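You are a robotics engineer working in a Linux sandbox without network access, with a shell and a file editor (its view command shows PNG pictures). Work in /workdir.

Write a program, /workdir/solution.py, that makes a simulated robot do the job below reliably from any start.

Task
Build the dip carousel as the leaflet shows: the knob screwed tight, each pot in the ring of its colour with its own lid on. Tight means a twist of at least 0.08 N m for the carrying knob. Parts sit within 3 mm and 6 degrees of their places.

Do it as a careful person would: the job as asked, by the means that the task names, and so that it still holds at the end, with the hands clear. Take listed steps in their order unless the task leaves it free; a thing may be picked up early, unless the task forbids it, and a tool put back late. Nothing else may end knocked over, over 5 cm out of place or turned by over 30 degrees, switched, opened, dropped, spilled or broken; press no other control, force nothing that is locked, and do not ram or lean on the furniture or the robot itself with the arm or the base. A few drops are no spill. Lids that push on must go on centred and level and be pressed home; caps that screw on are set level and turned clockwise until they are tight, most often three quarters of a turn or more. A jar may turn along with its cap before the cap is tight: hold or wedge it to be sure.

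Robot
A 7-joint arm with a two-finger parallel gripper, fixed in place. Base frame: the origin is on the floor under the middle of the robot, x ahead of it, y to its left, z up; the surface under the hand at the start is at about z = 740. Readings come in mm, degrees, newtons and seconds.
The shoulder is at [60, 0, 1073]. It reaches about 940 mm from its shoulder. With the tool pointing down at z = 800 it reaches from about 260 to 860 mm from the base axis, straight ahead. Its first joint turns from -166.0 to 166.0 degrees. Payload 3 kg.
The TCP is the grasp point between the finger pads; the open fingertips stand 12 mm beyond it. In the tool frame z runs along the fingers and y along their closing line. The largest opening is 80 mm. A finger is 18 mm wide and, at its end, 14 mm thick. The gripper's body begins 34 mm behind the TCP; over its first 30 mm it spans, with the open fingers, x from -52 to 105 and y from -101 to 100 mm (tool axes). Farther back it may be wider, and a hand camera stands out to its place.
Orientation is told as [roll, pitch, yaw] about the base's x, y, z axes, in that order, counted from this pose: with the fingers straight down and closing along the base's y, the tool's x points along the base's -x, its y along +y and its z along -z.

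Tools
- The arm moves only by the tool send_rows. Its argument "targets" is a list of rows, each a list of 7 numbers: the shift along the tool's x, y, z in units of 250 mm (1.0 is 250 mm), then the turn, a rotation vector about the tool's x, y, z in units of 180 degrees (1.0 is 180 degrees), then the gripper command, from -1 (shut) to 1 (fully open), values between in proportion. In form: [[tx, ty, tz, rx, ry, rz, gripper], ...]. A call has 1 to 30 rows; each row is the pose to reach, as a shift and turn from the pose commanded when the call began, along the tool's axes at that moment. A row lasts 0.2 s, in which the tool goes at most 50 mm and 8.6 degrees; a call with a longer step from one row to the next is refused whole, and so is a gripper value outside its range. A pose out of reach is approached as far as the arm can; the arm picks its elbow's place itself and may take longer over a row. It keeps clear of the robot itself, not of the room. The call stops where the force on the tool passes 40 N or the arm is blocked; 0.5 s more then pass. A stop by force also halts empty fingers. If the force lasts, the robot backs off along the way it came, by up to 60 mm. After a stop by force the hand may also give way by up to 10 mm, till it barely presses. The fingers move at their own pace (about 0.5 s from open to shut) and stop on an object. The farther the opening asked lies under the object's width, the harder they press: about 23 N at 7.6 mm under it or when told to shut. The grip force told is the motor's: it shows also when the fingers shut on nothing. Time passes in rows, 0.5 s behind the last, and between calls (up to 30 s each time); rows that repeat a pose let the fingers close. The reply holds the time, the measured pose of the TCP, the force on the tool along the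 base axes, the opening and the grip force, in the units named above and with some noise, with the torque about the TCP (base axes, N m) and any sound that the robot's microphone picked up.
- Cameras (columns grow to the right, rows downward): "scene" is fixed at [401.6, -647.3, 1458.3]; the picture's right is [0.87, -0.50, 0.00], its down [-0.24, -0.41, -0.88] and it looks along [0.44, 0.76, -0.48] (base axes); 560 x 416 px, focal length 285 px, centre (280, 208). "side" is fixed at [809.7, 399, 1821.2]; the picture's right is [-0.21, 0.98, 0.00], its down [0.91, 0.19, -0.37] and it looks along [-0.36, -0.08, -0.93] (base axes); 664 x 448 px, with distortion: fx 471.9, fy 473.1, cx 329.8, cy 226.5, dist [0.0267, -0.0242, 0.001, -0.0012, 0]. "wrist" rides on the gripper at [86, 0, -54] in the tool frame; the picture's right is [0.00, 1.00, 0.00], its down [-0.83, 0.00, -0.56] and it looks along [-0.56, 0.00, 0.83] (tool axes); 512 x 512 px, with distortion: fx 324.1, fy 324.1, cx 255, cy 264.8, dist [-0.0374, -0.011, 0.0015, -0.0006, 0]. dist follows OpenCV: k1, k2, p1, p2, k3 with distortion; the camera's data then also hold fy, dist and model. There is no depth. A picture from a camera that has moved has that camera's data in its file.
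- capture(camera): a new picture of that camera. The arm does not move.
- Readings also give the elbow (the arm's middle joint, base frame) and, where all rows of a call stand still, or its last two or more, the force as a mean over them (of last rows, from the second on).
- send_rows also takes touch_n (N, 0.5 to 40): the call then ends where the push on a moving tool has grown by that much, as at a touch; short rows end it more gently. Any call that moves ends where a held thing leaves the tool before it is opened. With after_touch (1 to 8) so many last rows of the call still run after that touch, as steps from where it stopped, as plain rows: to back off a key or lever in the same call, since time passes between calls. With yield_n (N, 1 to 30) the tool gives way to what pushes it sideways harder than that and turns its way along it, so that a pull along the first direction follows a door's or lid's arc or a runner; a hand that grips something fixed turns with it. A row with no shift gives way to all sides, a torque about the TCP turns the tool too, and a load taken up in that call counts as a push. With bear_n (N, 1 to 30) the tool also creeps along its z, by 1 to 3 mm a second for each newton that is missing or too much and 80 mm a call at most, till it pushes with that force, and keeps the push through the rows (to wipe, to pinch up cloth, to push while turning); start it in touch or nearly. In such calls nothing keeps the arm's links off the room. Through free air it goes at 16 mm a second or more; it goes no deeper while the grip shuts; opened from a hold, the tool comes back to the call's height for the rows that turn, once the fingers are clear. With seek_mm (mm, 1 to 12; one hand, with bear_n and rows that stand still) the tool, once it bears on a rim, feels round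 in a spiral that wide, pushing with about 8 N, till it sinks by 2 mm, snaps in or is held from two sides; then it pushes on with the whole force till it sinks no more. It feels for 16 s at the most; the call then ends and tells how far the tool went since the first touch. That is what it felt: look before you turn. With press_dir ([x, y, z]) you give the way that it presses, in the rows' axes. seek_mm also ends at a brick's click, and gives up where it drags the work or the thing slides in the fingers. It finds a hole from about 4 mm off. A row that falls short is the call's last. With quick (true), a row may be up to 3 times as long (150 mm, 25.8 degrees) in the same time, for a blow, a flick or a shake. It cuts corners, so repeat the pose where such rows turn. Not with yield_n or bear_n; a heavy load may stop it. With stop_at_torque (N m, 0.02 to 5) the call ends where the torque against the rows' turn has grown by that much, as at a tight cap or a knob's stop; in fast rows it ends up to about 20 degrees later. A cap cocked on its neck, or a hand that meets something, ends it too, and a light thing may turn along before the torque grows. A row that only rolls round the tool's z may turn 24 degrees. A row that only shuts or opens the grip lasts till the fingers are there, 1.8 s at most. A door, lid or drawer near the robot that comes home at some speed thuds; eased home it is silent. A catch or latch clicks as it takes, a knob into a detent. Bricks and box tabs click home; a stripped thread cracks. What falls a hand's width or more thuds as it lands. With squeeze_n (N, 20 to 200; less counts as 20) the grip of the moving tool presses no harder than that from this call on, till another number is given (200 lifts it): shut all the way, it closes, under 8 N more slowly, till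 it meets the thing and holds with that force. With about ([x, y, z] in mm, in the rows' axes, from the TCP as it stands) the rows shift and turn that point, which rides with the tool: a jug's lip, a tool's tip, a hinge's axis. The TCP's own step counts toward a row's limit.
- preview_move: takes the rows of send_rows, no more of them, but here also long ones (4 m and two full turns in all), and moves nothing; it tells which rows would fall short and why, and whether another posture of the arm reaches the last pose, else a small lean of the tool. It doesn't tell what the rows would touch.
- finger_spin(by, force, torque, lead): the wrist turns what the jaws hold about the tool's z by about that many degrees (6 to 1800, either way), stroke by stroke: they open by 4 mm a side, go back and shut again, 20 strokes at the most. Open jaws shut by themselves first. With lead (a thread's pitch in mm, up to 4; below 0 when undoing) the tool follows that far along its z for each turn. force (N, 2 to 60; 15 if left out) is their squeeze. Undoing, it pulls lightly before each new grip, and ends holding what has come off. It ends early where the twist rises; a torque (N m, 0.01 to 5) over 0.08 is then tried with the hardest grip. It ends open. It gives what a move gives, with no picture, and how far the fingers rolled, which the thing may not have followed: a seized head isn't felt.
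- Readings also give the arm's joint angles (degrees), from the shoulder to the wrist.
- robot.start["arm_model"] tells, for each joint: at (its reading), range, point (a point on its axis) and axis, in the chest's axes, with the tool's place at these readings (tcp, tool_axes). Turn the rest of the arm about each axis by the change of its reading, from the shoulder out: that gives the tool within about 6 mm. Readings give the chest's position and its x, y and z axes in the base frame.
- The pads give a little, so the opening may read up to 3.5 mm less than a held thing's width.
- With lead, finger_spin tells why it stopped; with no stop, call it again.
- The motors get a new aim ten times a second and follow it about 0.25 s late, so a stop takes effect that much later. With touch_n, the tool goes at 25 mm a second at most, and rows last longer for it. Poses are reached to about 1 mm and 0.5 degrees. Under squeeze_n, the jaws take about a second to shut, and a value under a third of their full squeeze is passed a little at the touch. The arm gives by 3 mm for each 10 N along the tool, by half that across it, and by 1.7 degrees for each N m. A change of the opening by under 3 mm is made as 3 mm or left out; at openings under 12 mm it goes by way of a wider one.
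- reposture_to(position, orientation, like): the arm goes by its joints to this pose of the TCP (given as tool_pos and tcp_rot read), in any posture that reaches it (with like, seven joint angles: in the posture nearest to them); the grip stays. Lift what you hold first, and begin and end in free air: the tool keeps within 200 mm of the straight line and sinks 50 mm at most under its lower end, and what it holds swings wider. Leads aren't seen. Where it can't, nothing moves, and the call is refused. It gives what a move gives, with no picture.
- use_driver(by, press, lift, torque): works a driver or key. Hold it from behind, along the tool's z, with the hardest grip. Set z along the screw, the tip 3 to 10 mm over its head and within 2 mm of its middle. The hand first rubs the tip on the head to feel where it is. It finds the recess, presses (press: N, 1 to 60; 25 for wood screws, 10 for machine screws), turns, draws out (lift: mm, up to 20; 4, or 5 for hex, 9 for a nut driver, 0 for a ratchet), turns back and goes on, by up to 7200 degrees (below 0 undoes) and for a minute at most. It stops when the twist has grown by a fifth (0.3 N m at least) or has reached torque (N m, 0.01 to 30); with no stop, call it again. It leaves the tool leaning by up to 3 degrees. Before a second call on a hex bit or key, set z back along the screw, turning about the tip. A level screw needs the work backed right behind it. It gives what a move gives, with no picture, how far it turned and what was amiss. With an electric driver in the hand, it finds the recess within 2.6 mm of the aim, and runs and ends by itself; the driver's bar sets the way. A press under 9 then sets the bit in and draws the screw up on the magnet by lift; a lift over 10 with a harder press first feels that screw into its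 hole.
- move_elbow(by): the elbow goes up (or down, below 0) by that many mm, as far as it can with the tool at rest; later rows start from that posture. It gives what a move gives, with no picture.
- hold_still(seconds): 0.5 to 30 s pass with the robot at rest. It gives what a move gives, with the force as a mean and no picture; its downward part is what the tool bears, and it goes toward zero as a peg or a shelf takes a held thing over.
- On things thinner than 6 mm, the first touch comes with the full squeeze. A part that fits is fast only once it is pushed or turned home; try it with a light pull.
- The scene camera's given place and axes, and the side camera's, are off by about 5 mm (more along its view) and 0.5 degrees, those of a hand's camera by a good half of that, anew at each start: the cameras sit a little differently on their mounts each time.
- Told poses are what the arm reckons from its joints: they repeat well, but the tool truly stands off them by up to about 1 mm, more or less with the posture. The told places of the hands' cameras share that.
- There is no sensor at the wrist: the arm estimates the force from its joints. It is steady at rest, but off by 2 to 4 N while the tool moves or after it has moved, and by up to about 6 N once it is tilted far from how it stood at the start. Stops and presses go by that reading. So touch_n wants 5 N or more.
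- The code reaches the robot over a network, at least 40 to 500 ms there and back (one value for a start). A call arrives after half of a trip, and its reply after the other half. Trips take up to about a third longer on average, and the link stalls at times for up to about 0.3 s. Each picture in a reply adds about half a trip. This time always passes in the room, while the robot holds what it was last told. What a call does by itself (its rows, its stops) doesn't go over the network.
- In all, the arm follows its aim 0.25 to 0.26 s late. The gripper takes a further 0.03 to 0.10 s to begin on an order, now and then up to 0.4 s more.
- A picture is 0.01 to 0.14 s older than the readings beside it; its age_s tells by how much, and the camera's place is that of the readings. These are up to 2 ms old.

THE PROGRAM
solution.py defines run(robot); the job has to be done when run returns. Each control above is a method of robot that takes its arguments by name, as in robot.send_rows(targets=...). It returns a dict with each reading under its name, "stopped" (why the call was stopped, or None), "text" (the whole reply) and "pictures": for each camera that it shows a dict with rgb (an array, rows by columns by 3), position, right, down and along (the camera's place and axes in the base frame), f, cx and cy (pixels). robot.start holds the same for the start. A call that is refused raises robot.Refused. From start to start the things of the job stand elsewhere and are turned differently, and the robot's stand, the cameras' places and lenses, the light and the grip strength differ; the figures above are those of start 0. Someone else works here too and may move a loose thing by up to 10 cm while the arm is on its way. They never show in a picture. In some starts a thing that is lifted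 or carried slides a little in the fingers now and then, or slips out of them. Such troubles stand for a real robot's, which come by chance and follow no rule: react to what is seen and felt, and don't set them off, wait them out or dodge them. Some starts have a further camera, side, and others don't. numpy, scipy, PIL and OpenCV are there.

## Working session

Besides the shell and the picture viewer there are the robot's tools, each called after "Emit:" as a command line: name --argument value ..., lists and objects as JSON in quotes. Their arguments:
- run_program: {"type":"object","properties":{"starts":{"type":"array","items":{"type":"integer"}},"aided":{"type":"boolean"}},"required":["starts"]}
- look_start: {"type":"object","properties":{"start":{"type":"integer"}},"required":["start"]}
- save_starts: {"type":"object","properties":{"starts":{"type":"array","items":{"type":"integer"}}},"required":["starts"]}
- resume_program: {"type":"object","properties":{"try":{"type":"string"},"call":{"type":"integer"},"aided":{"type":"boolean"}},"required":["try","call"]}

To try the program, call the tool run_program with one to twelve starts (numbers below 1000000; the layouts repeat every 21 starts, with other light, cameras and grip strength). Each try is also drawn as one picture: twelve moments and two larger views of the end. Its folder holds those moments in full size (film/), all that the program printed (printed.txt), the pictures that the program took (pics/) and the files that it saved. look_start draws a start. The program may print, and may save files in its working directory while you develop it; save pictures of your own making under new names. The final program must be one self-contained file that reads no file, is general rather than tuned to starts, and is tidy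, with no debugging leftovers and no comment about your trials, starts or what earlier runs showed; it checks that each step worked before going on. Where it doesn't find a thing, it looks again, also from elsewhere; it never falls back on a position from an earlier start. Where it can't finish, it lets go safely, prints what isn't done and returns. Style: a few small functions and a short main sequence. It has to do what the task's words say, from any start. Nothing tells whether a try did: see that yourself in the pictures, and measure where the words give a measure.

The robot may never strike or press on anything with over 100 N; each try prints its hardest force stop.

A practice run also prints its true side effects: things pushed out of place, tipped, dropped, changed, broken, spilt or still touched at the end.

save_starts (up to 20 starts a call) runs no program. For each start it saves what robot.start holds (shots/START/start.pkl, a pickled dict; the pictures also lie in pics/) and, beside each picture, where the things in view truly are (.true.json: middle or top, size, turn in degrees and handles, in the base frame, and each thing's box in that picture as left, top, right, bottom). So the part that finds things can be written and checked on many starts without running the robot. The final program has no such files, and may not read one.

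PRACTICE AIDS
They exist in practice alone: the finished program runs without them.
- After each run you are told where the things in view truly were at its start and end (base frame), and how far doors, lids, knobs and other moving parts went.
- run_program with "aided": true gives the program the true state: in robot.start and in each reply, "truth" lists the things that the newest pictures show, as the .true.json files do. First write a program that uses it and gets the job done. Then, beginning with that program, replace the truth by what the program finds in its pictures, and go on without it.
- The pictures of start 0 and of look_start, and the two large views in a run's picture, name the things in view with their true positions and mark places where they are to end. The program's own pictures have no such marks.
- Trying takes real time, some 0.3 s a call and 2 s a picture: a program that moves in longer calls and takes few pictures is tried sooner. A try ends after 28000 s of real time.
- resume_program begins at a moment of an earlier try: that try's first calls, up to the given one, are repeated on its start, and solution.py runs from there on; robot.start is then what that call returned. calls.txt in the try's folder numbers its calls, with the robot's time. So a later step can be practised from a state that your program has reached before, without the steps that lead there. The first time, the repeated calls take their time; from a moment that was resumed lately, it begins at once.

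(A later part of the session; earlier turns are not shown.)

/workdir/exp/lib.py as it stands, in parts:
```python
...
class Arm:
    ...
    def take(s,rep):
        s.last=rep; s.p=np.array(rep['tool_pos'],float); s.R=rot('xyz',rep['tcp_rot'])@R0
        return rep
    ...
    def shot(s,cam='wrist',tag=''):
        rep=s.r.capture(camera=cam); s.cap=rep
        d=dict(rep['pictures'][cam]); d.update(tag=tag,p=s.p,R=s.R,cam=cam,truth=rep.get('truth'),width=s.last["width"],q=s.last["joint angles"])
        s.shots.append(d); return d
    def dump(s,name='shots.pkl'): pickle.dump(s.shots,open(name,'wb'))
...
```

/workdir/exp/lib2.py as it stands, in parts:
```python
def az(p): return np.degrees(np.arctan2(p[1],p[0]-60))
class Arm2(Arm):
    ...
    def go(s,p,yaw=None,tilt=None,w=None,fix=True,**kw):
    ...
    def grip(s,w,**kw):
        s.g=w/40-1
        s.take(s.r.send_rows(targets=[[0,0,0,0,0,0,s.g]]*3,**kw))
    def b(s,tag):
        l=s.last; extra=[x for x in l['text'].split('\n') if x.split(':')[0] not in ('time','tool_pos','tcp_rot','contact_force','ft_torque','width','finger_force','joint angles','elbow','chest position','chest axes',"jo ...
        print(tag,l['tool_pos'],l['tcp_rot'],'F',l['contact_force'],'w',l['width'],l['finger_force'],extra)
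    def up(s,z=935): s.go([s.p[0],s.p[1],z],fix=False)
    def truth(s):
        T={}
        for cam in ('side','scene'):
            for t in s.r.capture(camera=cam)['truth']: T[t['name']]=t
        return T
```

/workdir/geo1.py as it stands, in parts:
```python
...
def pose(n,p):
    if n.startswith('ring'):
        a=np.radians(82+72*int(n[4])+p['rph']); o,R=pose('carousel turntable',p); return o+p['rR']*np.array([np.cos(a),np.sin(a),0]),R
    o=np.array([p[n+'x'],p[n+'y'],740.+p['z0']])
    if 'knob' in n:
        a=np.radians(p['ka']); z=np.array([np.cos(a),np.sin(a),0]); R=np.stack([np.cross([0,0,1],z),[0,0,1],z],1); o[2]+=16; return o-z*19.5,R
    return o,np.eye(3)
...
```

```bash
cd /workdir; head -20 runs/006_start11/printed.txt | cut -c1-330; python3 -c "
import pickle,cv2,numpy as np
S=pickle.load(open('runs/006_start11/shots.pkl','rb'))
S=[s for s in S if not s['tag'].startswith('held')]
im=[cv2.resize(s['rgb'][:,:,::-1][112:512,56:456],(280,280),interpolation=cv2.INTER_AREA) for s in S]
for s,m in zip(S,im): cv2.putText(m,s['tag'],(5,20),0,.5,(0,0,255),1)
cv2.imwrite('v/a.png',np.hstack([np.vstack(im[i:i+3]) for i in range(0,15,3)]))
"
```

```text
[array([-0.5,  0.3, -0.7]), array([ 1. ,  0.1, -0.1]), array([-0.4, -0.2,  0. ])]
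grip bearing ring [466.5, 419.8, 753.8] [-0.1, 0.0, 46.3] F [1.6, -0.1, -0.6] w 42.1 43.5 ['mean force: [1.62, -0.05, -0.58]']
lift [466.8, 418.9, 935.9] [0.3, -0.1, 45.8] F [1.8, 1.2, -2.7] w 42.1 43.8 []
[array([ 0.2,  0.4, -0.2]), array([-0.6, -0.5, -0.1]), array([-0.2,  0.2,  0.6])]
down [649.8, 290.1, 874.6] [0.2, -0.1, 25.1] F [1.3, 1.1, -2.4] w 42.1 44.4 ["stopped in row 6: the force on the tool changed by as much as was asked; the commanded pose now lies on the row's line, as far along as the tool got"]
open [649.8, 290.2, 874.6] [0.2, -0.1, 25.1] F [1.3, 1.1, -2.2] w 60.1 0.1 ['mean force: [1.32, 1.13, -2.22]']
{'name': 'bearing ring', 'centre': [650.0, 290.0, 773.0], 'size': [44.0, 44.0, 14.0], 'yaw': 163.0, 'tilt': 0, 'foot_top_z': [766.0, 780.0]}
[array([-0.2,  0.5, -0.1]), array([-0.1,  0.4, -0.2]), array([ 0.3, -1.2, -0.2])]
grip carousel turntable [654.3, 536.8, 762.9] [0.0, -7.9, 42.2] F [2.3, 1.5, -0.4] w 29.6 44.2 ['mean force: [2.25, 1.53, -0.51]']
lift [653.7, 536.6, 934.8] [0.2, -8.1, 42.2] F [0.3, 1.9, -4.7] w 29.6 43.5 []
[array([0. , 0. , 0.7]), array([-0.1, -0.6, -0.4]), array([ 0.4,  0.6, -0.2])]
down [649.8, 289.7, 841.5] [0.0, -7.9, 25.2] F [1.1, 0.7, -2.8] w 29.6 44.2 []
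open [649.9, 289.7, 841.6] [0.0, -7.9, 25.2] F [1.7, 0.8, -0.1] w 49.5 0.2 ['mean force: [1.51, 0.79, -0.6]']
{'name': 'carousel turntable', 'centre': [650.0, 290.0, 793.0], 'size': [208.0, 208.0, 26.0], 'yaw': -68.0, 'tilt': 0, 'foot_top_z': [780.0, 806.0]}
[array([-0.2,  0.1,  0.3])]
grip spacer tube [432.8, 526.9, 785.0] [0.0, -0.3, 54.4] F [1.3, 2.5, -1.1] w 25.4 44.1 ['mean force: [1.32, 2.48, -1.12]']
lift [433.2, 526.4, 934.9] [-0.1, 0.3, 54.9] F [1.6, 1.7, -3.4] w 25.4 44.2 []
[array([-0.3,  0.5,  0.6]), array([-0.1, -0.3, -0.4]), array([ 0.2, -0.2, -0.3])]
down [650.5, 290.3, 851.1] [0.1, 0.4, 25.0] F [0.3, -0.5, 0.1] w 25.4 44.0 ["stopped in row 18: the force on the tool changed by as much as was asked; the commanded pose now lies on the row's line, as far along as the tool got"]
open [650.1, 290.3, 850.9] [0.1, 0.4, 25.0] F [1.8, 0.4, -0.6] w 45.2 0.2 ['mean force: [1.46, 0.19, -0.48]']
```

View /workdir/v/a.png

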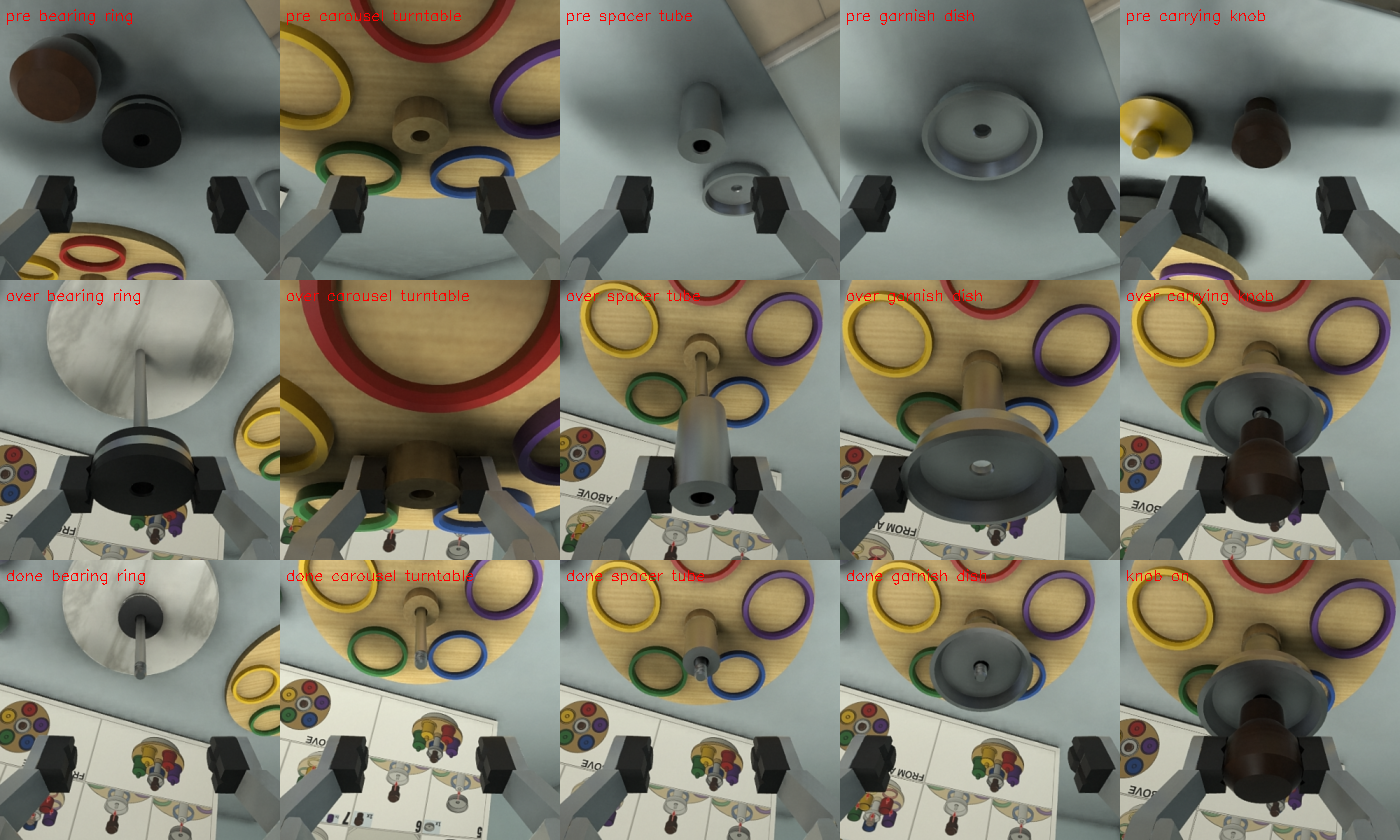

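```bash
cd /workdir; tail -4 runs/006_start11/calls.txt | cut -c1-200; cat > exp/e4.py <<'E'
def run(robot):
    a=Arm2(robot); a.yaw=25; a.g=-1
    def kn():
        t=a.truth().get('carrying knob'); print('   knob',t['centre'],t['yaw'],t['tilt'],t['foot_top_z'])
    a.take(robot.send_rows(targets=[[0,0,0,0,0,k*10/180,-1] for k in range(1,10)],bear_n=5,stop_at_torque=.15)); a.b('turn'); print(a.last['ft_torque']); kn()
    a.grip(50); a.go([650,290,935],25,0); kn()
    a.go([650,290,899],25,0); 
    for i in range(6):
        a.take(robot.finger_spin(by=540,force=25,torque=.2,lead=1.25)); a.b('spin'); print(a.last['ft_torque'],a.last['time'],a.last['stopped']); kn()
        if a.last['stopped']: break
    a.shot(tag='x'); a.dump()
E
cat exp/lib.py exp/lib2.py exp/e4.py > solution.py
```

```text
146 131.4 s send_rows
147 131.5 s capture
148 131.6 s capture
149 131.6 s capture
```

Emit:
resume_program --try "runs/006_start11" --call 146 --aided true

```text
start 11: the program crashed; ended at 137 s after 5 calls; force stops 0; side effects: none; picture: runs/007_start11/film.png
truly, at the start (base frame, mm): bearing ring middle [467.0, 420.0, 747.0], turned -175.0 degrees; carousel turntable middle [654.0, 538.0, 753.0], turned -51.0 degrees; spacer tube middle [433.0, 527.0, 765.0], turned 150.0 degrees; garnish dish middle [461.0, 626.0, 747.0], turned -94.0 degrees; red dip pot middle [811.0, -75.0, 762.0], turned 46.0 degrees; red pot lid middle [710.0, -43.0, 755.0], turned -164.0 degrees; yellow dip pot middle [765.0, 58.0, 762.0], turned 171.0 degrees; yellow pot lid middle [484.0, 299.0, 755.0], turned -72.0 degrees; green dip pot middle [732.0, 134.0, 762.0], turned 172.0 degrees; green pot lid middle [445.0, 200.0, 755.0], turned -66.0 degrees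; blue dip pot middle [575.0, 132.0, 762.0], turned -115.0 degrees; blue pot lid middle [460.0, 18.0, 755.0], turned -50.0 degrees; purple dip pot middle [649.0, 128.0, 762.0], turned 87.0 degrees; purple pot lid middle [587.0, 19.0, 755.0], turned -26.0 degrees; carrying knob middle [460.0, 365.0, 759.0], turned -90.0 degrees; wheel knob middle [585.0, -170.0, 751.0], turned -90.0 degrees
truly, at the end (base frame, mm): carousel turntable middle [650.0, 290.0, 793.0], turned -68.0 degrees; spacer tube middle [649.0, 290.0, 831.0], turned 121.0 degrees; garnish dish middle [649.0, 290.0, 863.0], turned -127.0 degrees; red dip pot middle [811.0, -75.0, 762.0], turned 46.0 degrees; red pot lid middle [710.0, -43.0, 755.0], turned -164.0 degrees; yellow dip pot middle [765.0, 58.0, 762.0], turned 171.0 degrees; yellow pot lid middle [484.0, 299.0, 755.0], turned -72.0 degrees; green dip pot middle [732.0, 134.0, 762.0], turned 172.0 degrees; green pot lid middle [445.0, 200.0, 755.0], turned -66.0 degrees; blue dip pot middle [575.0, 132.0, 762.0], turned -115.0 degrees; blue pot lid middle [460.0, 18.0, 755.0], turned -50.0 degrees; purple dip pot middle [649.0, 128.0, 762.0], turned 87.0 degrees; purple pot lid middle [587.0, 19.0, 755.0], turned -26.0 degrees; carrying knob middle [650.0, 290.0, 888.0], turned -169.0 degrees; marble carousel foot middle [650.0, 290.0, 806.0], turned -90.0 degrees; carousel leaflet middle [921.0, 313.0, 873.0], turned -87.0 degrees
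turn [650.3, 289.2, 898.9] [0.0, -0.2, -64.8] F [-0.9, -1.0, 4.4] w 30.0 43.7 []
[0.16, 0.16, 0.02]
   knob [650.0, 290.0, 888.0] -169.0 0 [869.0, 908.0]
Traceback (most recent call last):
  File "solution.py", line 75, in run
    a.grip(50); a.go([650,290,935],25,0); kn()
                ~~~~^^^^^^^^^^^^^^^^^^^^
  File "solution.py", line 49, in go
    s.take(s.r.send_rows(targets=[[float(x) for x in r] for r in rows],**kw))
           ~~~~~~~~~~~~~^^^^^^^^^^^^^^^^^^^^^^^^^^^^^^^^^^^^^^^^^^^^^^^^^^^^
Refused: row 1 steps farther than a row can; nothing moved
```

```bash
cd /workdir; sed -i 's/a.grip(50); a.go(\[650,290,935\],25,0)/a.yaw=-65; a.grip(50); a.up(); a.go([650,290,935],25,0)/' exp/e4.py; cat exp/lib.py exp/lib2.py exp/e4.py > solution.py
```

```text
(no output)
```

Emit:
resume_program --try "runs/006_start11" --call 146 --aided true

```text
start 11: the program ran to its end; ended at 310 s after 26 calls; force stops 0; side effects: none; picture: runs/008_start11/film.png
truly, at the start (base frame, mm): bearing ring middle [467.0, 420.0, 747.0], turned -175.0 degrees; carousel turntable middle [654.0, 538.0, 753.0], turned -51.0 degrees; spacer tube middle [433.0, 527.0, 765.0], turned 150.0 degrees; garnish dish middle [461.0, 626.0, 747.0], turned -94.0 degrees; red dip pot middle [811.0, -75.0, 762.0], turned 46.0 degrees; red pot lid middle [710.0, -43.0, 755.0], turned -164.0 degrees; yellow dip pot middle [765.0, 58.0, 762.0], turned 171.0 degrees; yellow pot lid middle [484.0, 299.0, 755.0], turned -72.0 degrees; green dip pot middle [732.0, 134.0, 762.0], turned 172.0 degrees; green pot lid middle [445.0, 200.0, 755.0], turned -66.0 degrees; blue dip pot middle [575.0, 132.0, 762.0], turned -115.0 degrees; blue pot lid middle [460.0, 18.0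, 755.0], turned -50.0 degrees; purple dip pot middle [649.0, 128.0, 762.0], turned 87.0 degrees; purple pot lid middle [587.0, 19.0, 755.0], turned -26.0 degrees; carrying knob middle [460.0, 365.0, 759.0], turned -90.0 degrees; wheel knob middle [585.0, -170.0, 751.0], turned -90.0 degrees
truly, at the end (base frame, mm): carousel turntable middle [650.0, 290.0, 793.0], turned -68.0 degrees; spacer tube middle [649.0, 290.0, 831.0], turned 120.0 degrees; garnish dish middle [649.0, 290.0, 863.0], turned -127.0 degrees; red dip pot middle [811.0, -75.0, 762.0], turned 46.0 degrees; red pot lid middle [710.0, -43.0, 755.0], turned -164.0 degrees; yellow dip pot middle [765.0, 58.0, 762.0], turned 171.0 degrees; yellow pot lid middle [484.0, 299.0, 755.0], turned -72.0 degrees; green dip pot middle [732.0, 134.0, 762.0], turned 172.0 degrees; green pot lid middle [445.0, 200.0, 755.0], turned -66.0 degrees; blue dip pot middle [575.0, 132.0, 762.0], turned -115.0 degrees; blue pot lid middle [460.0, 18.0, 755.0], turned -50.0 degrees; purple dip pot middle [649.0, 128.0, 762.0], turned 87.0 degrees; purple pot lid middle [587.0, 19.0, 755.0], turned -26.0 degrees; carrying knob middle [650.0, 290.0, 881.0], turned -77.0 degrees; carousel leaflet middle [921.0, 313.0, 873.0], turned -87.0 degrees
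turn [650.3, 289.2, 898.9] [0.0, -0.2, -64.8] F [-0.9, -1.0, 4.4] w 30.0 43.7 []
[0.16, 0.16, 0.02]
   knob [650.0, 290.0, 888.0] -169.0 0 [869.0, 908.0]
   knob [650.0, 290.0, 888.0] -169.0 0 [869.0, 908.0]
spin [649.8, 289.7, 898.9] [-0.8, -0.1, 24.4] F [1.2, 0.2, -2.6] w 47.6 0.0 ['mean force: [1.25, 0.24, -2.59]', 'fingers rolled: 540.0', 'strokes: 5']
[0.05, 0.17, 0.12] 186.8 None
   knob [650.0, 290.0, 887.0] 10.0 0 [867.0, 906.0]
spin [649.5, 289.3, 897.2] [-1.2, -0.2, 23.6] F [1.5, 0.0, -1.3] w 47.6 0.1 ['mean force: [1.48, 0.13, -1.58]', 'fingers rolled: 540.0', 'strokes: 5']
[0.06, 0.17, -0.04] 228.3 None
   knob [650.0, 290.0, 885.0] -171.0 0 [865.0, 904.0]
spin [649.8, 289.7, 896.7] [-1.5, -0.3, 23.3] F [2.0, 0.5, -2.5] w 47.6 0.1 ['mean force: [1.73, 0.19, -2.7]', 'fingers rolled: 540.0', 'strokes: 5']
[0.01, 0.17, 0.04] 270.5 None
   knob [650.0, 290.0, 883.0] 8.0 0 [863.0, 902.0]
spin [649.7, 290.0, 895.8] [-1.8, -1.2, -20.3] F [2.9, -0.4, -1.6] w 46.8 0.0 ['mean force: [2.8, -0.46, -1.73]', 'fingers rolled: 439.0', 'strokes: 5', 'stopped: the twist at the wrist rose to the torque asked for']
[0.03, 0.36, 0.0] 309.5 the twist at the wrist rose to the torque asked for
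   knob [650.0, 290.0, 881.0] -77.0 0 [862.0, 901.0]
```

```bash
cd /workdir; tail -6 runs/008_start11/calls.txt | cut -c1-200; cat > exp/e4.py <<'E'
def run(robot):
    a=Arm2(robot); a.yaw=-20; a.g=.2
    def kn():
        T=a.truth(); t=T.get('carrying knob'); return t['centre'],t['yaw'],T.get('marble carousel foot',{}).get('yaw'),T['garnish dish']['yaw'],T['carousel turntable']['yaw']
    a.up(); a.go([650,290,935],25,0); a.go([650,290,892],25,0); a.grip(0)
    def tq():
        a.take(robot.hold_still(seconds=1)); return a.last['ft_torque'][2]
    for d in [-4]*8+[4]*22:
        a.take(robot.send_rows(targets=[[0,0,0,0,0,d/180,-1]])); t=a.last['text']
        print(d,a.last['tcp_rot'][2],a.last['ft_torque'][2],tq(),kn(),[l for l in t.split('\n') if 'sound' in l or 'heard' in l])
    a.grip(50)
E
cat exp/lib.py exp/lib2.py exp/e4.py > solution.py
```

```text
167 270.6 s capture
168 270.6 s capture
169 309.5 s finger_spin
170 309.5 s capture
171 309.6 s capture
172 309.7 s capture
```

Emit:
resume_program --try "runs/008_start11" --call 169 --aided true

```text
start 11: the program ran to its end; ended at 393 s after 129 calls; force stops 0; side effects: none; picture: runs/009_start11/film.png
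truly, at the start (base frame, mm): bearing ring middle [467.0, 420.0, 747.0], turned -175.0 degrees; carousel turntable middle [654.0, 538.0, 753.0], turned -51.0 degrees; spacer tube middle [433.0, 527.0, 765.0], turned 150.0 degrees; garnish dish middle [461.0, 626.0, 747.0], turned -94.0 degrees; red dip pot middle [811.0, -75.0, 762.0], turned 46.0 degrees; red pot lid middle [710.0, -43.0, 755.0], turned -164.0 degrees; yellow dip pot middle [765.0, 58.0, 762.0], turned 171.0 degrees; yellow pot lid middle [484.0, 299.0, 755.0], turned -72.0 degrees; green dip pot middle [732.0, 134.0, 762.0], turned 172.0 degrees; green pot lid middle [445.0, 200.0, 755.0], turned -66.0 degrees; blue dip pot middle [575.0, 132.0, 762.0], turned -115.0 degrees; blue pot lid middle [460.0, 18.0, 755.0], turned -50.0 degrees; purple dip pot middle [649.0, 128.0, 762.0], turned 87.0 degrees; purple pot lid middle [587.0, 19.0, 755.0], turned -26.0 degrees; carrying knob middle [460.0, 365.0, 759.0], turned -90.0 degrees; wheel knob middle [585.0, -170.0, 751.0], turned -90.0 degrees
truly, at the end (base frame, mm): carousel turntable middle [650.0, 290.0, 793.0], turned -68.0 degrees; spacer tube middle [649.0, 290.0, 831.0], turned 120.0 degrees; garnish dish middle [649.0, 290.0, 863.0], turned -127.0 degrees; red dip pot middle [811.0, -75.0, 762.0], turned 46.0 degrees; red pot lid middle [710.0, -43.0, 755.0], turned -164.0 degrees; yellow dip pot middle [765.0, 58.0, 762.0], turned 171.0 degrees; yellow pot lid middle [484.0, 299.0, 755.0], turned -72.0 degrees; green dip pot middle [732.0, 134.0, 762.0], turned 172.0 degrees; green pot lid middle [445.0, 200.0, 755.0], turned -66.0 degrees; blue dip pot middle [575.0, 132.0, 762.0], turned -115.0 degrees; blue pot lid middle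 [460.0, 18.0, 755.0], turned -50.0 degrees; purple dip pot middle [649.0, 128.0, 762.0], turned 87.0 degrees; purple pot lid middle [587.0, 19.0, 755.0], turned -26.0 degrees; carrying knob middle [650.0, 290.0, 881.0], turned -79.0 degrees; carousel leaflet middle [921.0, 313.0, 873.0], turned -87.0 degrees
-4 28.8 -0.19 -0.11 ([650.0, 290.0, 881.0], -74.0, -90.0, -127.0, -68.0) []
-4 32.8 -0.09 -0.03 ([650.0, 290.0, 881.0], -70.0, -90.0, -127.0, -68.0) []
-4 37.0 -0.1 -0.06 ([650.0, 290.0, 881.0], -66.0, -90.0, -127.0, -68.0) []
-4 41.1 -0.01 0.01 ([650.0, 290.0, 881.0], -62.0, -90.0, -127.0, -68.0) []
-4 45.0 -0.06 -0.07 ([650.0, 290.0, 881.0], -58.0, -90.0, -127.0, -68.0) []
-4 49.0 0.0 0.0 ([650.0, 290.0, 881.0], -54.0, -90.0, -127.0, -68.0) []
-4 52.9 0.12 0.12 ([650.0, 290.0, 881.0], -50.0, -90.0, -127.0, -68.0) []
-4 57.1 -0.03 -0.04 ([650.0, 290.0, 881.0], -45.0, -90.0, -127.0, -68.0) []
4 53.0 0.12 0.12 ([650.0, 290.0, 881.0], -50.0, -90.0, -127.0, -68.0) []
4 49.4 -0.03 -0.04 ([650.0, 290.0, 881.0], -53.0, -90.0, -127.0, -68.0) []
4 45.3 -0.02 -0.02 ([650.0, 290.0, 881.0], -57.0, -90.0, -127.0, -68.0) []
4 41.4 0.03 0.05 ([650.0, 290.0, 881.0], -61.0, -90.0, -127.0, -68.0) []
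4 37.2 0.09 0.08 ([650.0, 290.0, 881.0], -65.0, -90.0, -127.0, -68.0) []
4 33.2 0.1 0.07 ([650.0, 290.0, 881.0], -69.0, -90.0, -127.0, -68.0) []
4 29.5 0.21 0.17 ([650.0, 290.0, 881.0], -73.0, -90.0, -127.0, -68.0) []
4 25.5 0.13 0.13 ([650.0, 290.0, 881.0], -77.0, -90.0, -127.0, -68.0) []
4 22.5 0.92 0.91 ([650.0, 290.0, 881.0], -78.0, -90.0, -127.0, -68.0) []
4 18.3 0.66 0.6 ([650.0, 290.0, 881.0], -78.0, -90.0, -127.0, -68.0) []
4 14.2 0.55 0.46 ([650.0, 290.0, 881.0], -78.0, -90.0, -127.0, -68.0) []
4 10.1 0.39 0.37 ([650.0, 290.0, 881.0], -79.0, -90.0, -127.0, -68.0) []
4 5.6 0.36 0.33 ([650.0, 290.0, 881.0], -79.0, -90.0, -127.0, -68.0) []
4 1.4 0.06 0.04 ([650.0, 290.0, 881.0], -78.0, -90.0, -127.0, -68.0) []
4 -2.1 0.39 0.33 ([650.0, 290.0, 881.0], -79.0, -90.0, -127.0, -68.0) []
4 -5.8 0.73 0.62 ([650.0, 290.0, 881.0], -79.0, -90.0, -127.0, -68.0) []
4 -9.9 0.63 0.47 ([650.0, 290.0, 881.0], -79.0, -90.0, -127.0, -68.0) []
4 -13.7 0.64 0.56 ([650.0, 290.0, 881.0], -79.0, -90.0, -127.0, -68.0) []
4 -18.1 0.5 0.47 ([650.0, 290.0, 881.0], -79.0, -90.0, -127.0, -68.0) []
4 -22.4 0.46 0.39 ([650.0, 290.0, 881.0], -79.0, -90.0, -127.0, -68.0) []
4 -26.3 0.23 0.14 ([650.0, 290.0, 881.0], -79.0, -90.0, -127.0, -68.0) []
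4 -30.5 0.23 0.13 ([650.0, 290.0, 881.0], -79.0, -90.0, -127.0, -68.0) []
```

```bash
cd /workdir
cat > exp/e5.py <<'E'
def run(robot):
    a=Arm2(robot); a.yaw=-20; a.g=.2; F=np.array([650.,290])
    a.up(950)
    def show(n):
        T=a.truth(); t=T.get(n,{}); print('   ',n,t.get('centre'),t.get('tilt'),'tt',T['carousel turntable']['yaw'],T['carousel turntable']['tilt'])
    def pick(name,h,w,dy=0,tilt=0):
        c=np.array(a.truth()[name]['centre']); yaw=az(c)+dy
        a.up(950); a.go([*c[:2],950],yaw,tilt,w=w,fix=False); c=np.array(a.truth()[name]['centre']); a.go([*c[:2],740+h+40],fix=False); a.shot(tag='pre '+name); a.go([*c[:2],740+h]); a.grip(0); a.up(950); a.b('lift '+name); a.shot(tag='held '+name); show(name)
    def ring(k):
        an=a.truth()['carousel turntable']['yaw']-90+72*k; return F+70*np.array([np.cos(np.radians(an)),np.sin(np.radians(an))]),an
    def put(name,k,z,w,dy,off=(0,0)):
        c,an=ring(k); c=c+off; yaw=(an+dy-24+110)%360-110+24
        a.go([*c,950],yaw,fix=False); a.go([*c,z+14]); a.shot(tag='over '+name); a.go([*c,z-5],touch_n=7,step=3); a.b('down'); show(name)
        if 'lid' in name:
            a.go([*c,z-10],touch_n=20,step=2); a.b('press'); show(name)
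        a.grip(w); a.go([*a.p[:2],950],fix=False); a.shot(tag='done '+name); show(name)
    print(a.truth().get('carousel leaflet'))
    pick('red dip pot',42,62); put('red dip pot',0,831,58,30)
    pick('red pot lid',26,40); put('red pot lid',0,853,30,30)
    pick('yellow dip pot',43,62,dy=170,tilt=40); put('yellow dip pot',1,832,58,0)
    pick('yellow pot lid',28,40,dy=0,tilt=20); put('yellow pot lid',1,855,30,0,off=(1.5,0))
    a.dump()
E
cat exp/lib.py exp/lib2.py exp/e5.py > solution.py
```

```text
(no output)
```

Emit:
resume_program --try "runs/008_start11" --call 169 --aided true

```text
start 11: the program crashed; ended at 393 s after 88 calls; force stops 0; side effects: dc pot yellow is still touched; picture: runs/010_start11/film.png
truly, at the start (base frame, mm): bearing ring middle [467.0, 420.0, 747.0], turned -175.0 degrees; carousel turntable middle [654.0, 538.0, 753.0], turned -51.0 degrees; spacer tube middle [433.0, 527.0, 765.0], turned 150.0 degrees; garnish dish middle [461.0, 626.0, 747.0], turned -94.0 degrees; red dip pot middle [811.0, -75.0, 762.0], turned 46.0 degrees; red pot lid middle [710.0, -43.0, 755.0], turned -164.0 degrees; yellow dip pot middle [765.0, 58.0, 762.0], turned 171.0 degrees; yellow pot lid middle [484.0, 299.0, 755.0], turned -72.0 degrees; green dip pot middle [732.0, 134.0, 762.0], turned 172.0 degrees; green pot lid middle [445.0, 200.0, 755.0], turned -66.0 degrees; blue dip pot middle [575.0, 132.0, 762.0], turned -115.0 degrees; blue pot lid middle [460.0, 18.0, 755.0], turned -50.0 degrees; purple dip pot middle [649.0, 128.0, 762.0], turned 87.0 degrees; purple pot lid middle [587.0, 19.0, 755.0], turned -26.0 degrees; carrying knob middle [460.0, 365.0, 759.0], turned -90.0 degrees; wheel knob middle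 [585.0, -170.0, 751.0], turned -90.0 degrees
truly, at the end (base frame, mm): carousel turntable middle [650.0, 290.0, 793.0], turned -66.0 degrees; spacer tube middle [650.0, 291.0, 831.0], turned 122.0 degrees; garnish dish middle [650.0, 291.0, 863.0], turned -125.0 degrees; red dip pot middle [587.0, 262.0, 812.0], turned -74.0 degrees; red pot lid middle [587.0, 263.0, 842.0], turned 73.0 degrees; yellow dip pot middle [706.0, 144.0, 929.0], turned 33.0 degrees; yellow pot lid middle [484.0, 299.0, 755.0], turned -72.0 degrees; green dip pot middle [732.0, 134.0, 762.0], turned 172.0 degrees; green pot lid middle [445.0, 200.0, 755.0], turned -66.0 degrees; blue dip pot middle [575.0, 132.0, 762.0], turned -115.0 degrees; blue pot lid middle [460.0, 18.0, 755.0], turned -50.0 degrees; purple dip pot middle [649.0, 128.0, 762.0], turned 87.0 degrees; purple pot lid middle [587.0, 19.0, 755.0], turned -26.0 degrees; carrying knob middle [650.0, 290.0, 881.0], turned -77.0 degrees; carousel leaflet middle [921.0, 313.0, 873.0], turned -87.0 degrees; wheel knob middle [585.0, -170.0, 751.0], turned -90.0 degrees
{'name': 'carousel leaflet', 'centre': [921.0, 313.0, 873.0], 'size': [420.0, 193.0, 265.0], 'yaw': -87.0, 'tilt': 0, 'foot_top_z': [740.0, 1005.0]}
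lift red dip pot [810.3, -75.5, 950.5] [0.2, 0.1, -5.9] F [1.6, 0.0, -2.2] w 46.8 44.1 []
    red dip pot [810.0, -75.0, 930.0] 0 tt -68.0 0
down [585.6, 264.1, 831.4] [0.0, 0.2, -128.1] F [0.2, 0.1, 1.3] w 46.8 43.8 ["stopped in row 7: the force on the tool changed by as much as was asked; the commanded pose now lies on the row's line, as far along as the tool got"]
    red dip pot [586.0, 264.0, 812.0] 0 tt -68.0 0
    red dip pot [586.0, 265.0, 812.0] 0 tt -68.0 0
lift red pot lid [709.1, -43.1, 949.1] [0.1, 0.4, -3.7] F [2.6, -0.2, -3.8] w 13.7 44.0 []
    red pot lid [709.0, -43.0, 938.0] 1 tt -68.0 0
down [585.6, 264.4, 852.3] [0.2, 0.2, -127.9] F [1.5, 0.2, -0.3] w 13.7 43.9 ["stopped in row 7: the force on the tool changed by as much as was asked; the commanded pose now lies on the row's line, as far along as the tool got"]
    red pot lid [586.0, 265.0, 841.0] 1 tt -68.0 1
press [585.0, 263.7, 851.0] [0.4, 0.5, -127.8] F [-2.7, 0.3, 16.2] w 13.7 43.9 []
    red pot lid [585.0, 264.0, 840.0] 2 tt -68.0 2
    red pot lid [587.0, 263.0, 842.0] 0 tt -66.0 0
lift yellow dip pot [764.2, 57.7, 949.9] [0.1, 40.2, 174.6] F [2.1, 2.2, -2.4] w 47.2 43.9 []
    yellow dip pot [764.0, 58.0, 930.0] 0 tt -66.0 0
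Traceback (most recent call last):
  File "solution.py", line 89, in run
    pick('yellow dip pot',43,62,dy=170,tilt=40); put('yellow dip pot',1,832,58,0)
                                                 ~~~^^^^^^^^^^^^^^^^^^^^^^^^^^^^^
  File "solution.py", line 82, in put
    a.go([*c,950],yaw,fix=False); a.go([*c,z+14]); a.shot(tag='over '+name); a.go([*c,z-5],touch_n=7,step=3); a.b('down'); show(name)
    ~~~~^^^^^^^^^^^^^^^^^^^^^^^^
  File "solution.py", line 49, in go
    s.take(s.r.send_rows(targets=[[float(x) for x in r] for r in rows],**kw))
           ~~~~~~~~~~~~~^^^^^^^^^^^^^^^^^^^^^^^^^^^^^^^^^^^^^^^^^^^^^^^^^^^^
Refused: row 1 steps farther than a row can; nothing moved
```

```bash
cd /workdir
mkdir -p src; cat > src/10_head.py <<'E'
"""Builds the dip carousel: bearing, turntable, spacer, dish and knob on the rod, then pots and lids.

Lengths are in mm and angles in degrees. Everything is found with the wrist camera, by fitting
the parts' outlines to the edges in its pictures.
"""
from dataclasses import dataclass, field, replace

import cv2
import numpy as np
from scipy.spatial.transform import Rotation

TABLE = 740.0
UP = np.array([0.0, 0.0, 1.0])


class Setback(Exception):
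    """A step did not work out; it may be tried again."""


def turn(axes, degrees):
    return Rotation.from_euler(axes, degrees, degrees=True).as_matrix()


def unit(v):
    return v / np.maximum(np.linalg.norm(v, axis=-1, keepdims=True), 1e-9)


def heading(degrees):
    return np.array([np.cos(np.radians(degrees)), np.sin(np.radians(degrees)), 0.0])


def bearing_of(v):
    return np.degrees(np.arctan2(v[1], v[0]))


def wrap(degrees, middle=0.0):
    return (degrees - middle + 180) % 360 - 180 + middle


def at_height(point, z):
    return np.array([point[0], point[1], z], float)


E
cat > src/20_arm.py <<'E'
# ---------------------------------------------------------------- the arm

SHOULDER = np.array([60.0, 0.0, 1073.0])
UPPER_ARM, FOREARM, WRIST_BACK, WRIST_ASIDE = 326.6, 392.8, 207.0, 88.0
TOOL_DOWN = np.diag([-1.0, 1.0, -1.0])


def tool_axes(yaw, tilt):
    """Tool orientation with level jaws; a positive tilt raises the camera's side."""
    return turn("yz", [tilt, yaw]) @ TOOL_DOWN


def azimuth(point):
    return bearing_of(point - SHOULDER)


def posture(pos, axes):
    """Estimate, with the elbow up: wrist centre, its distance from the shoulder, joints 6 and 7."""
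    along = axes[:, 2]
    hub = pos - WRIST_BACK * along
    forearm = unit(hub - SHOULDER)
    for step in range(3):
        aside = -unit(forearm - (forearm @ along) * along)
        wrist = hub + WRIST_ASIDE * aside
        span = np.linalg.norm(wrist - SHOULDER)
        if step == 0:
            stretch = span
        bend = np.arccos(min((FOREARM**2 + span**2 - UPPER_ARM**2) / (2 * FOREARM * span), 1))
        pitch = np.arcsin((wrist[2] - SHOULDER[2]) / span) - bend - np.radians(12.1)
        forearm = np.cos(pitch) * heading(azimuth(wrist)) + np.sin(pitch) * UP
    joint6 = np.degrees(np.arccos(forearm @ along)) * np.sign(aside @ (SHOULDER - hub))
    joint7 = wrap(-bearing_of(aside @ axes), -45)
    return wrist, stretch, joint6, joint7


def within_reach(pos, axes, limit=716.0):
    """The pose's position, drawn towards the shoulder as far as the arm's length demands."""
    while posture(pos, axes)[1] > limit:
        pos = pos - 2 * heading(azimuth(pos))
    return pos


class Arm:
    """Moves the tool to poses given in the base frame as position, yaw and tilt."""

    def __init__(self, robot):
        self.robot = robot
        self.opening = robot.start["width"]
        self.note(robot.start)

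    def note(self, reply, aim=None):
        """Takes in a reply. The commanded pose is the last aim, drawn towards the measured pose."""
        self.reply = reply
        self.pos = np.array(reply["tool_pos"], float)
        self.axes = turn("xyz", reply["tcp_rot"]) @ TOOL_DOWN
        self.width = reply["width"]
        self.aim_pos, self.aim_axes = self.pos, self.axes
        if aim is not None and not reply["stopped"]:
            miss = Rotation.from_matrix(aim[1].T @ self.axes).as_rotvec()
            if np.linalg.norm(self.pos - aim[0]) < 2.5 and np.linalg.norm(miss) < 0.025:
                self.aim_pos = aim[0] + 0.3 * (self.pos - aim[0])
                self.aim_axes = aim[1] @ Rotation.from_rotvec(0.3 * miss).as_matrix()
        self.yaw = wrap(bearing_of(self.aim_axes[:, 1]) - 90, azimuth(self.pos) - reply["joint angles"][6])
        self.tilt = np.degrees(np.arctan2(self.aim_axes[2, 0], -self.aim_axes[2, 2]))

    def follow(self, poses, **options):
        """Runs through the poses, one row each. Returns False where the arm was stopped or fell short."""
        for first in range(0, len(poses), 24):
            batch = poses[first:first + 24]
            rows = [[*(self.aim_axes.T @ (pos - self.aim_pos) / 250),
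                     *(Rotation.from_matrix(self.aim_axes.T @ axes).as_rotvec() / np.pi),
                     self.opening / 40 - 1] for pos, axes in batch]
            self.note(self.robot.send_rows(targets=np.array(rows).tolist(), **options), batch[-1])
            skew = Rotation.from_matrix(self.axes.T @ batch[-1][1]).magnitude()
            if self.reply["stopped"] or np.linalg.norm(self.pos - batch[-1][0]) > 6 or skew > 0.05:
                return False
        return True

    def path(self, goal, yaw=None, tilt=None, step=30.0):
        """Poses from here to the goal: straight, or round the shoulder where that is a long way."""
        yaw = self.yaw if yaw is None else yaw
        tilt = self.tilt if tilt is None else tilt
        if max(abs(wrap(yaw - self.yaw)), abs(tilt - self.tilt)) > 10 or np.linalg.norm((goal - self.pos)[:2]) > 50:
            yaw = wrap(yaw, azimuth(goal) - posture(goal, tool_axes(yaw, tilt))[3])
        else:
            yaw = wrap(yaw, self.yaw)
        start = self.aim_pos
        ends = np.array([[np.linalg.norm((p - SHOULDER)[:2]), azimuth(p), p[2], a, b]
                         for p, a, b in ((start, self.yaw, self.tilt), (goal, yaw, tilt))])
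        change = ends[1] - ends[0]
        length = np.linalg.norm([change[0], np.radians(change[1]) * ends[:, 0].max(), change[2]])
        count = int(max(length / step, np.hypot(*change[3:]) / 6)) + 1
        poses = []
        for share in np.arange(1, count + 1) / count:
            radius, angle, z, a, b = ends[0] + share * change
            axes = tool_axes(a, b)
            pos = at_height(SHOULDER + radius * heading(angle), z)
            poses.append((within_reach(pos, axes) if length > 60 or abs(change[3]) > 10 else pos, axes))
        return poses

    def move(self, goal, yaw=None, tilt=None, step=30.0):
        poses = self.path(goal, yaw, tilt, step)
        if not self.follow(poses + poses[-1:]):
            raise Setback("the arm did not get to its pose")

    def feel(self, goal, force, step=4.0, **options):
        """Moves slowly towards the goal. Returns True where the tool met something on the way."""
        return not self.follow(self.path(goal, step=step), touch_n=force, **options)

    def jaws(self, opening, **options):
        self.opening = float(np.clip(opening, 0, 80))
        self.follow([(self.aim_pos, self.aim_axes)] * 2, **options)

    def rise(self, z):
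        if self.pos[2] < z - 2:
            self.move(at_height(self.aim_pos, z))

    def travel(self, goal, yaw, tilt, height):
        """Up to the height, across, and down to the goal."""
        self.rise(height)
        self.move(at_height(goal, max(goal[2], height)), yaw, tilt)
        if goal[2] < height:
            self.move(goal, yaw, tilt)


E
cat > exp/e6.py <<'E'
import pickle
def run(robot):
    a=Arm(robot); S=[]; T={t['name']:t for t in robot.start['truth']}
    def shot(tag):
        rep=robot.capture(camera='wrist'); d=dict(rep['pictures']['wrist']); d.update(tag=tag,p=a.pos,R=a.axes,width=a.width,q=a.reply['joint angles'],truth=rep['truth'],post=posture(a.pos,a.axes)); S.append(d)
        for t in rep['truth']: T[t['name']]=t
    for az in (-30,0,30,60,90):
        a.travel(at_height(SHOULDER+400*heading(az),1060),az,5,1060); shot('inner')
    F=np.array(T['marble carousel foot']['centre']); af=azimuth(F)
    for d in (40,20,0,-22,-45):
        a.move(at_height(SHOULDER+620*heading(af+d),1060),af+d,10); shot('outer')
    for dy,tilt in ((-85,10),(0,20),(85,10),(175,0)):
        R=tool_axes(af+dy,tilt); c=at_height(F,800)-230*(R@np.array([-.56,0,.83])); p=c-R@np.array([86,0,-54.])
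        a.move(p,af+dy,tilt); shot('calib')
    a.move(at_height(F,915),af,0); shot('rod')
    pickle.dump(S,open('shots.pkl','wb'))
E
cat src/10_head.py src/20_arm.py exp/e6.py > solution.py; python3 - <<'E'
from common import *
for s in range(21):
    T=truth(s); tt=T['carousel turntable']['centre']; az=lambda c:round(np.degrees(np.arctan2(c[1],c[0]-60)))
    A=[az(t['centre']) for n,t in T.items() if n not in('wheel knob','juice pan')]; F=T.get('marble carousel foot')
    print(s,F and az(F['centre']),min(A),max(A),end=' | ')
E
```

```text
0 28 -14 61 | 1 36 -4 63 | 2 49 5 83 | 3 26 -11 62 | 4 36 -1 64 | 5 19 -14 54 | 6 None 18 80 | 7 None -5 65 | 8 30 -2 62 | 9 24 -8 55 | 10 None -6 61 | 11 None -6 57 | 12 None -7 57 | 13 24 -10 59 | 14 None -9 55 | 15 24 -17 59 | 16 None -8 56 | 17 28 -12 61 | 18 24 -13 57 | 19 21 -24 61 | 20 28 -1 64 | 
```

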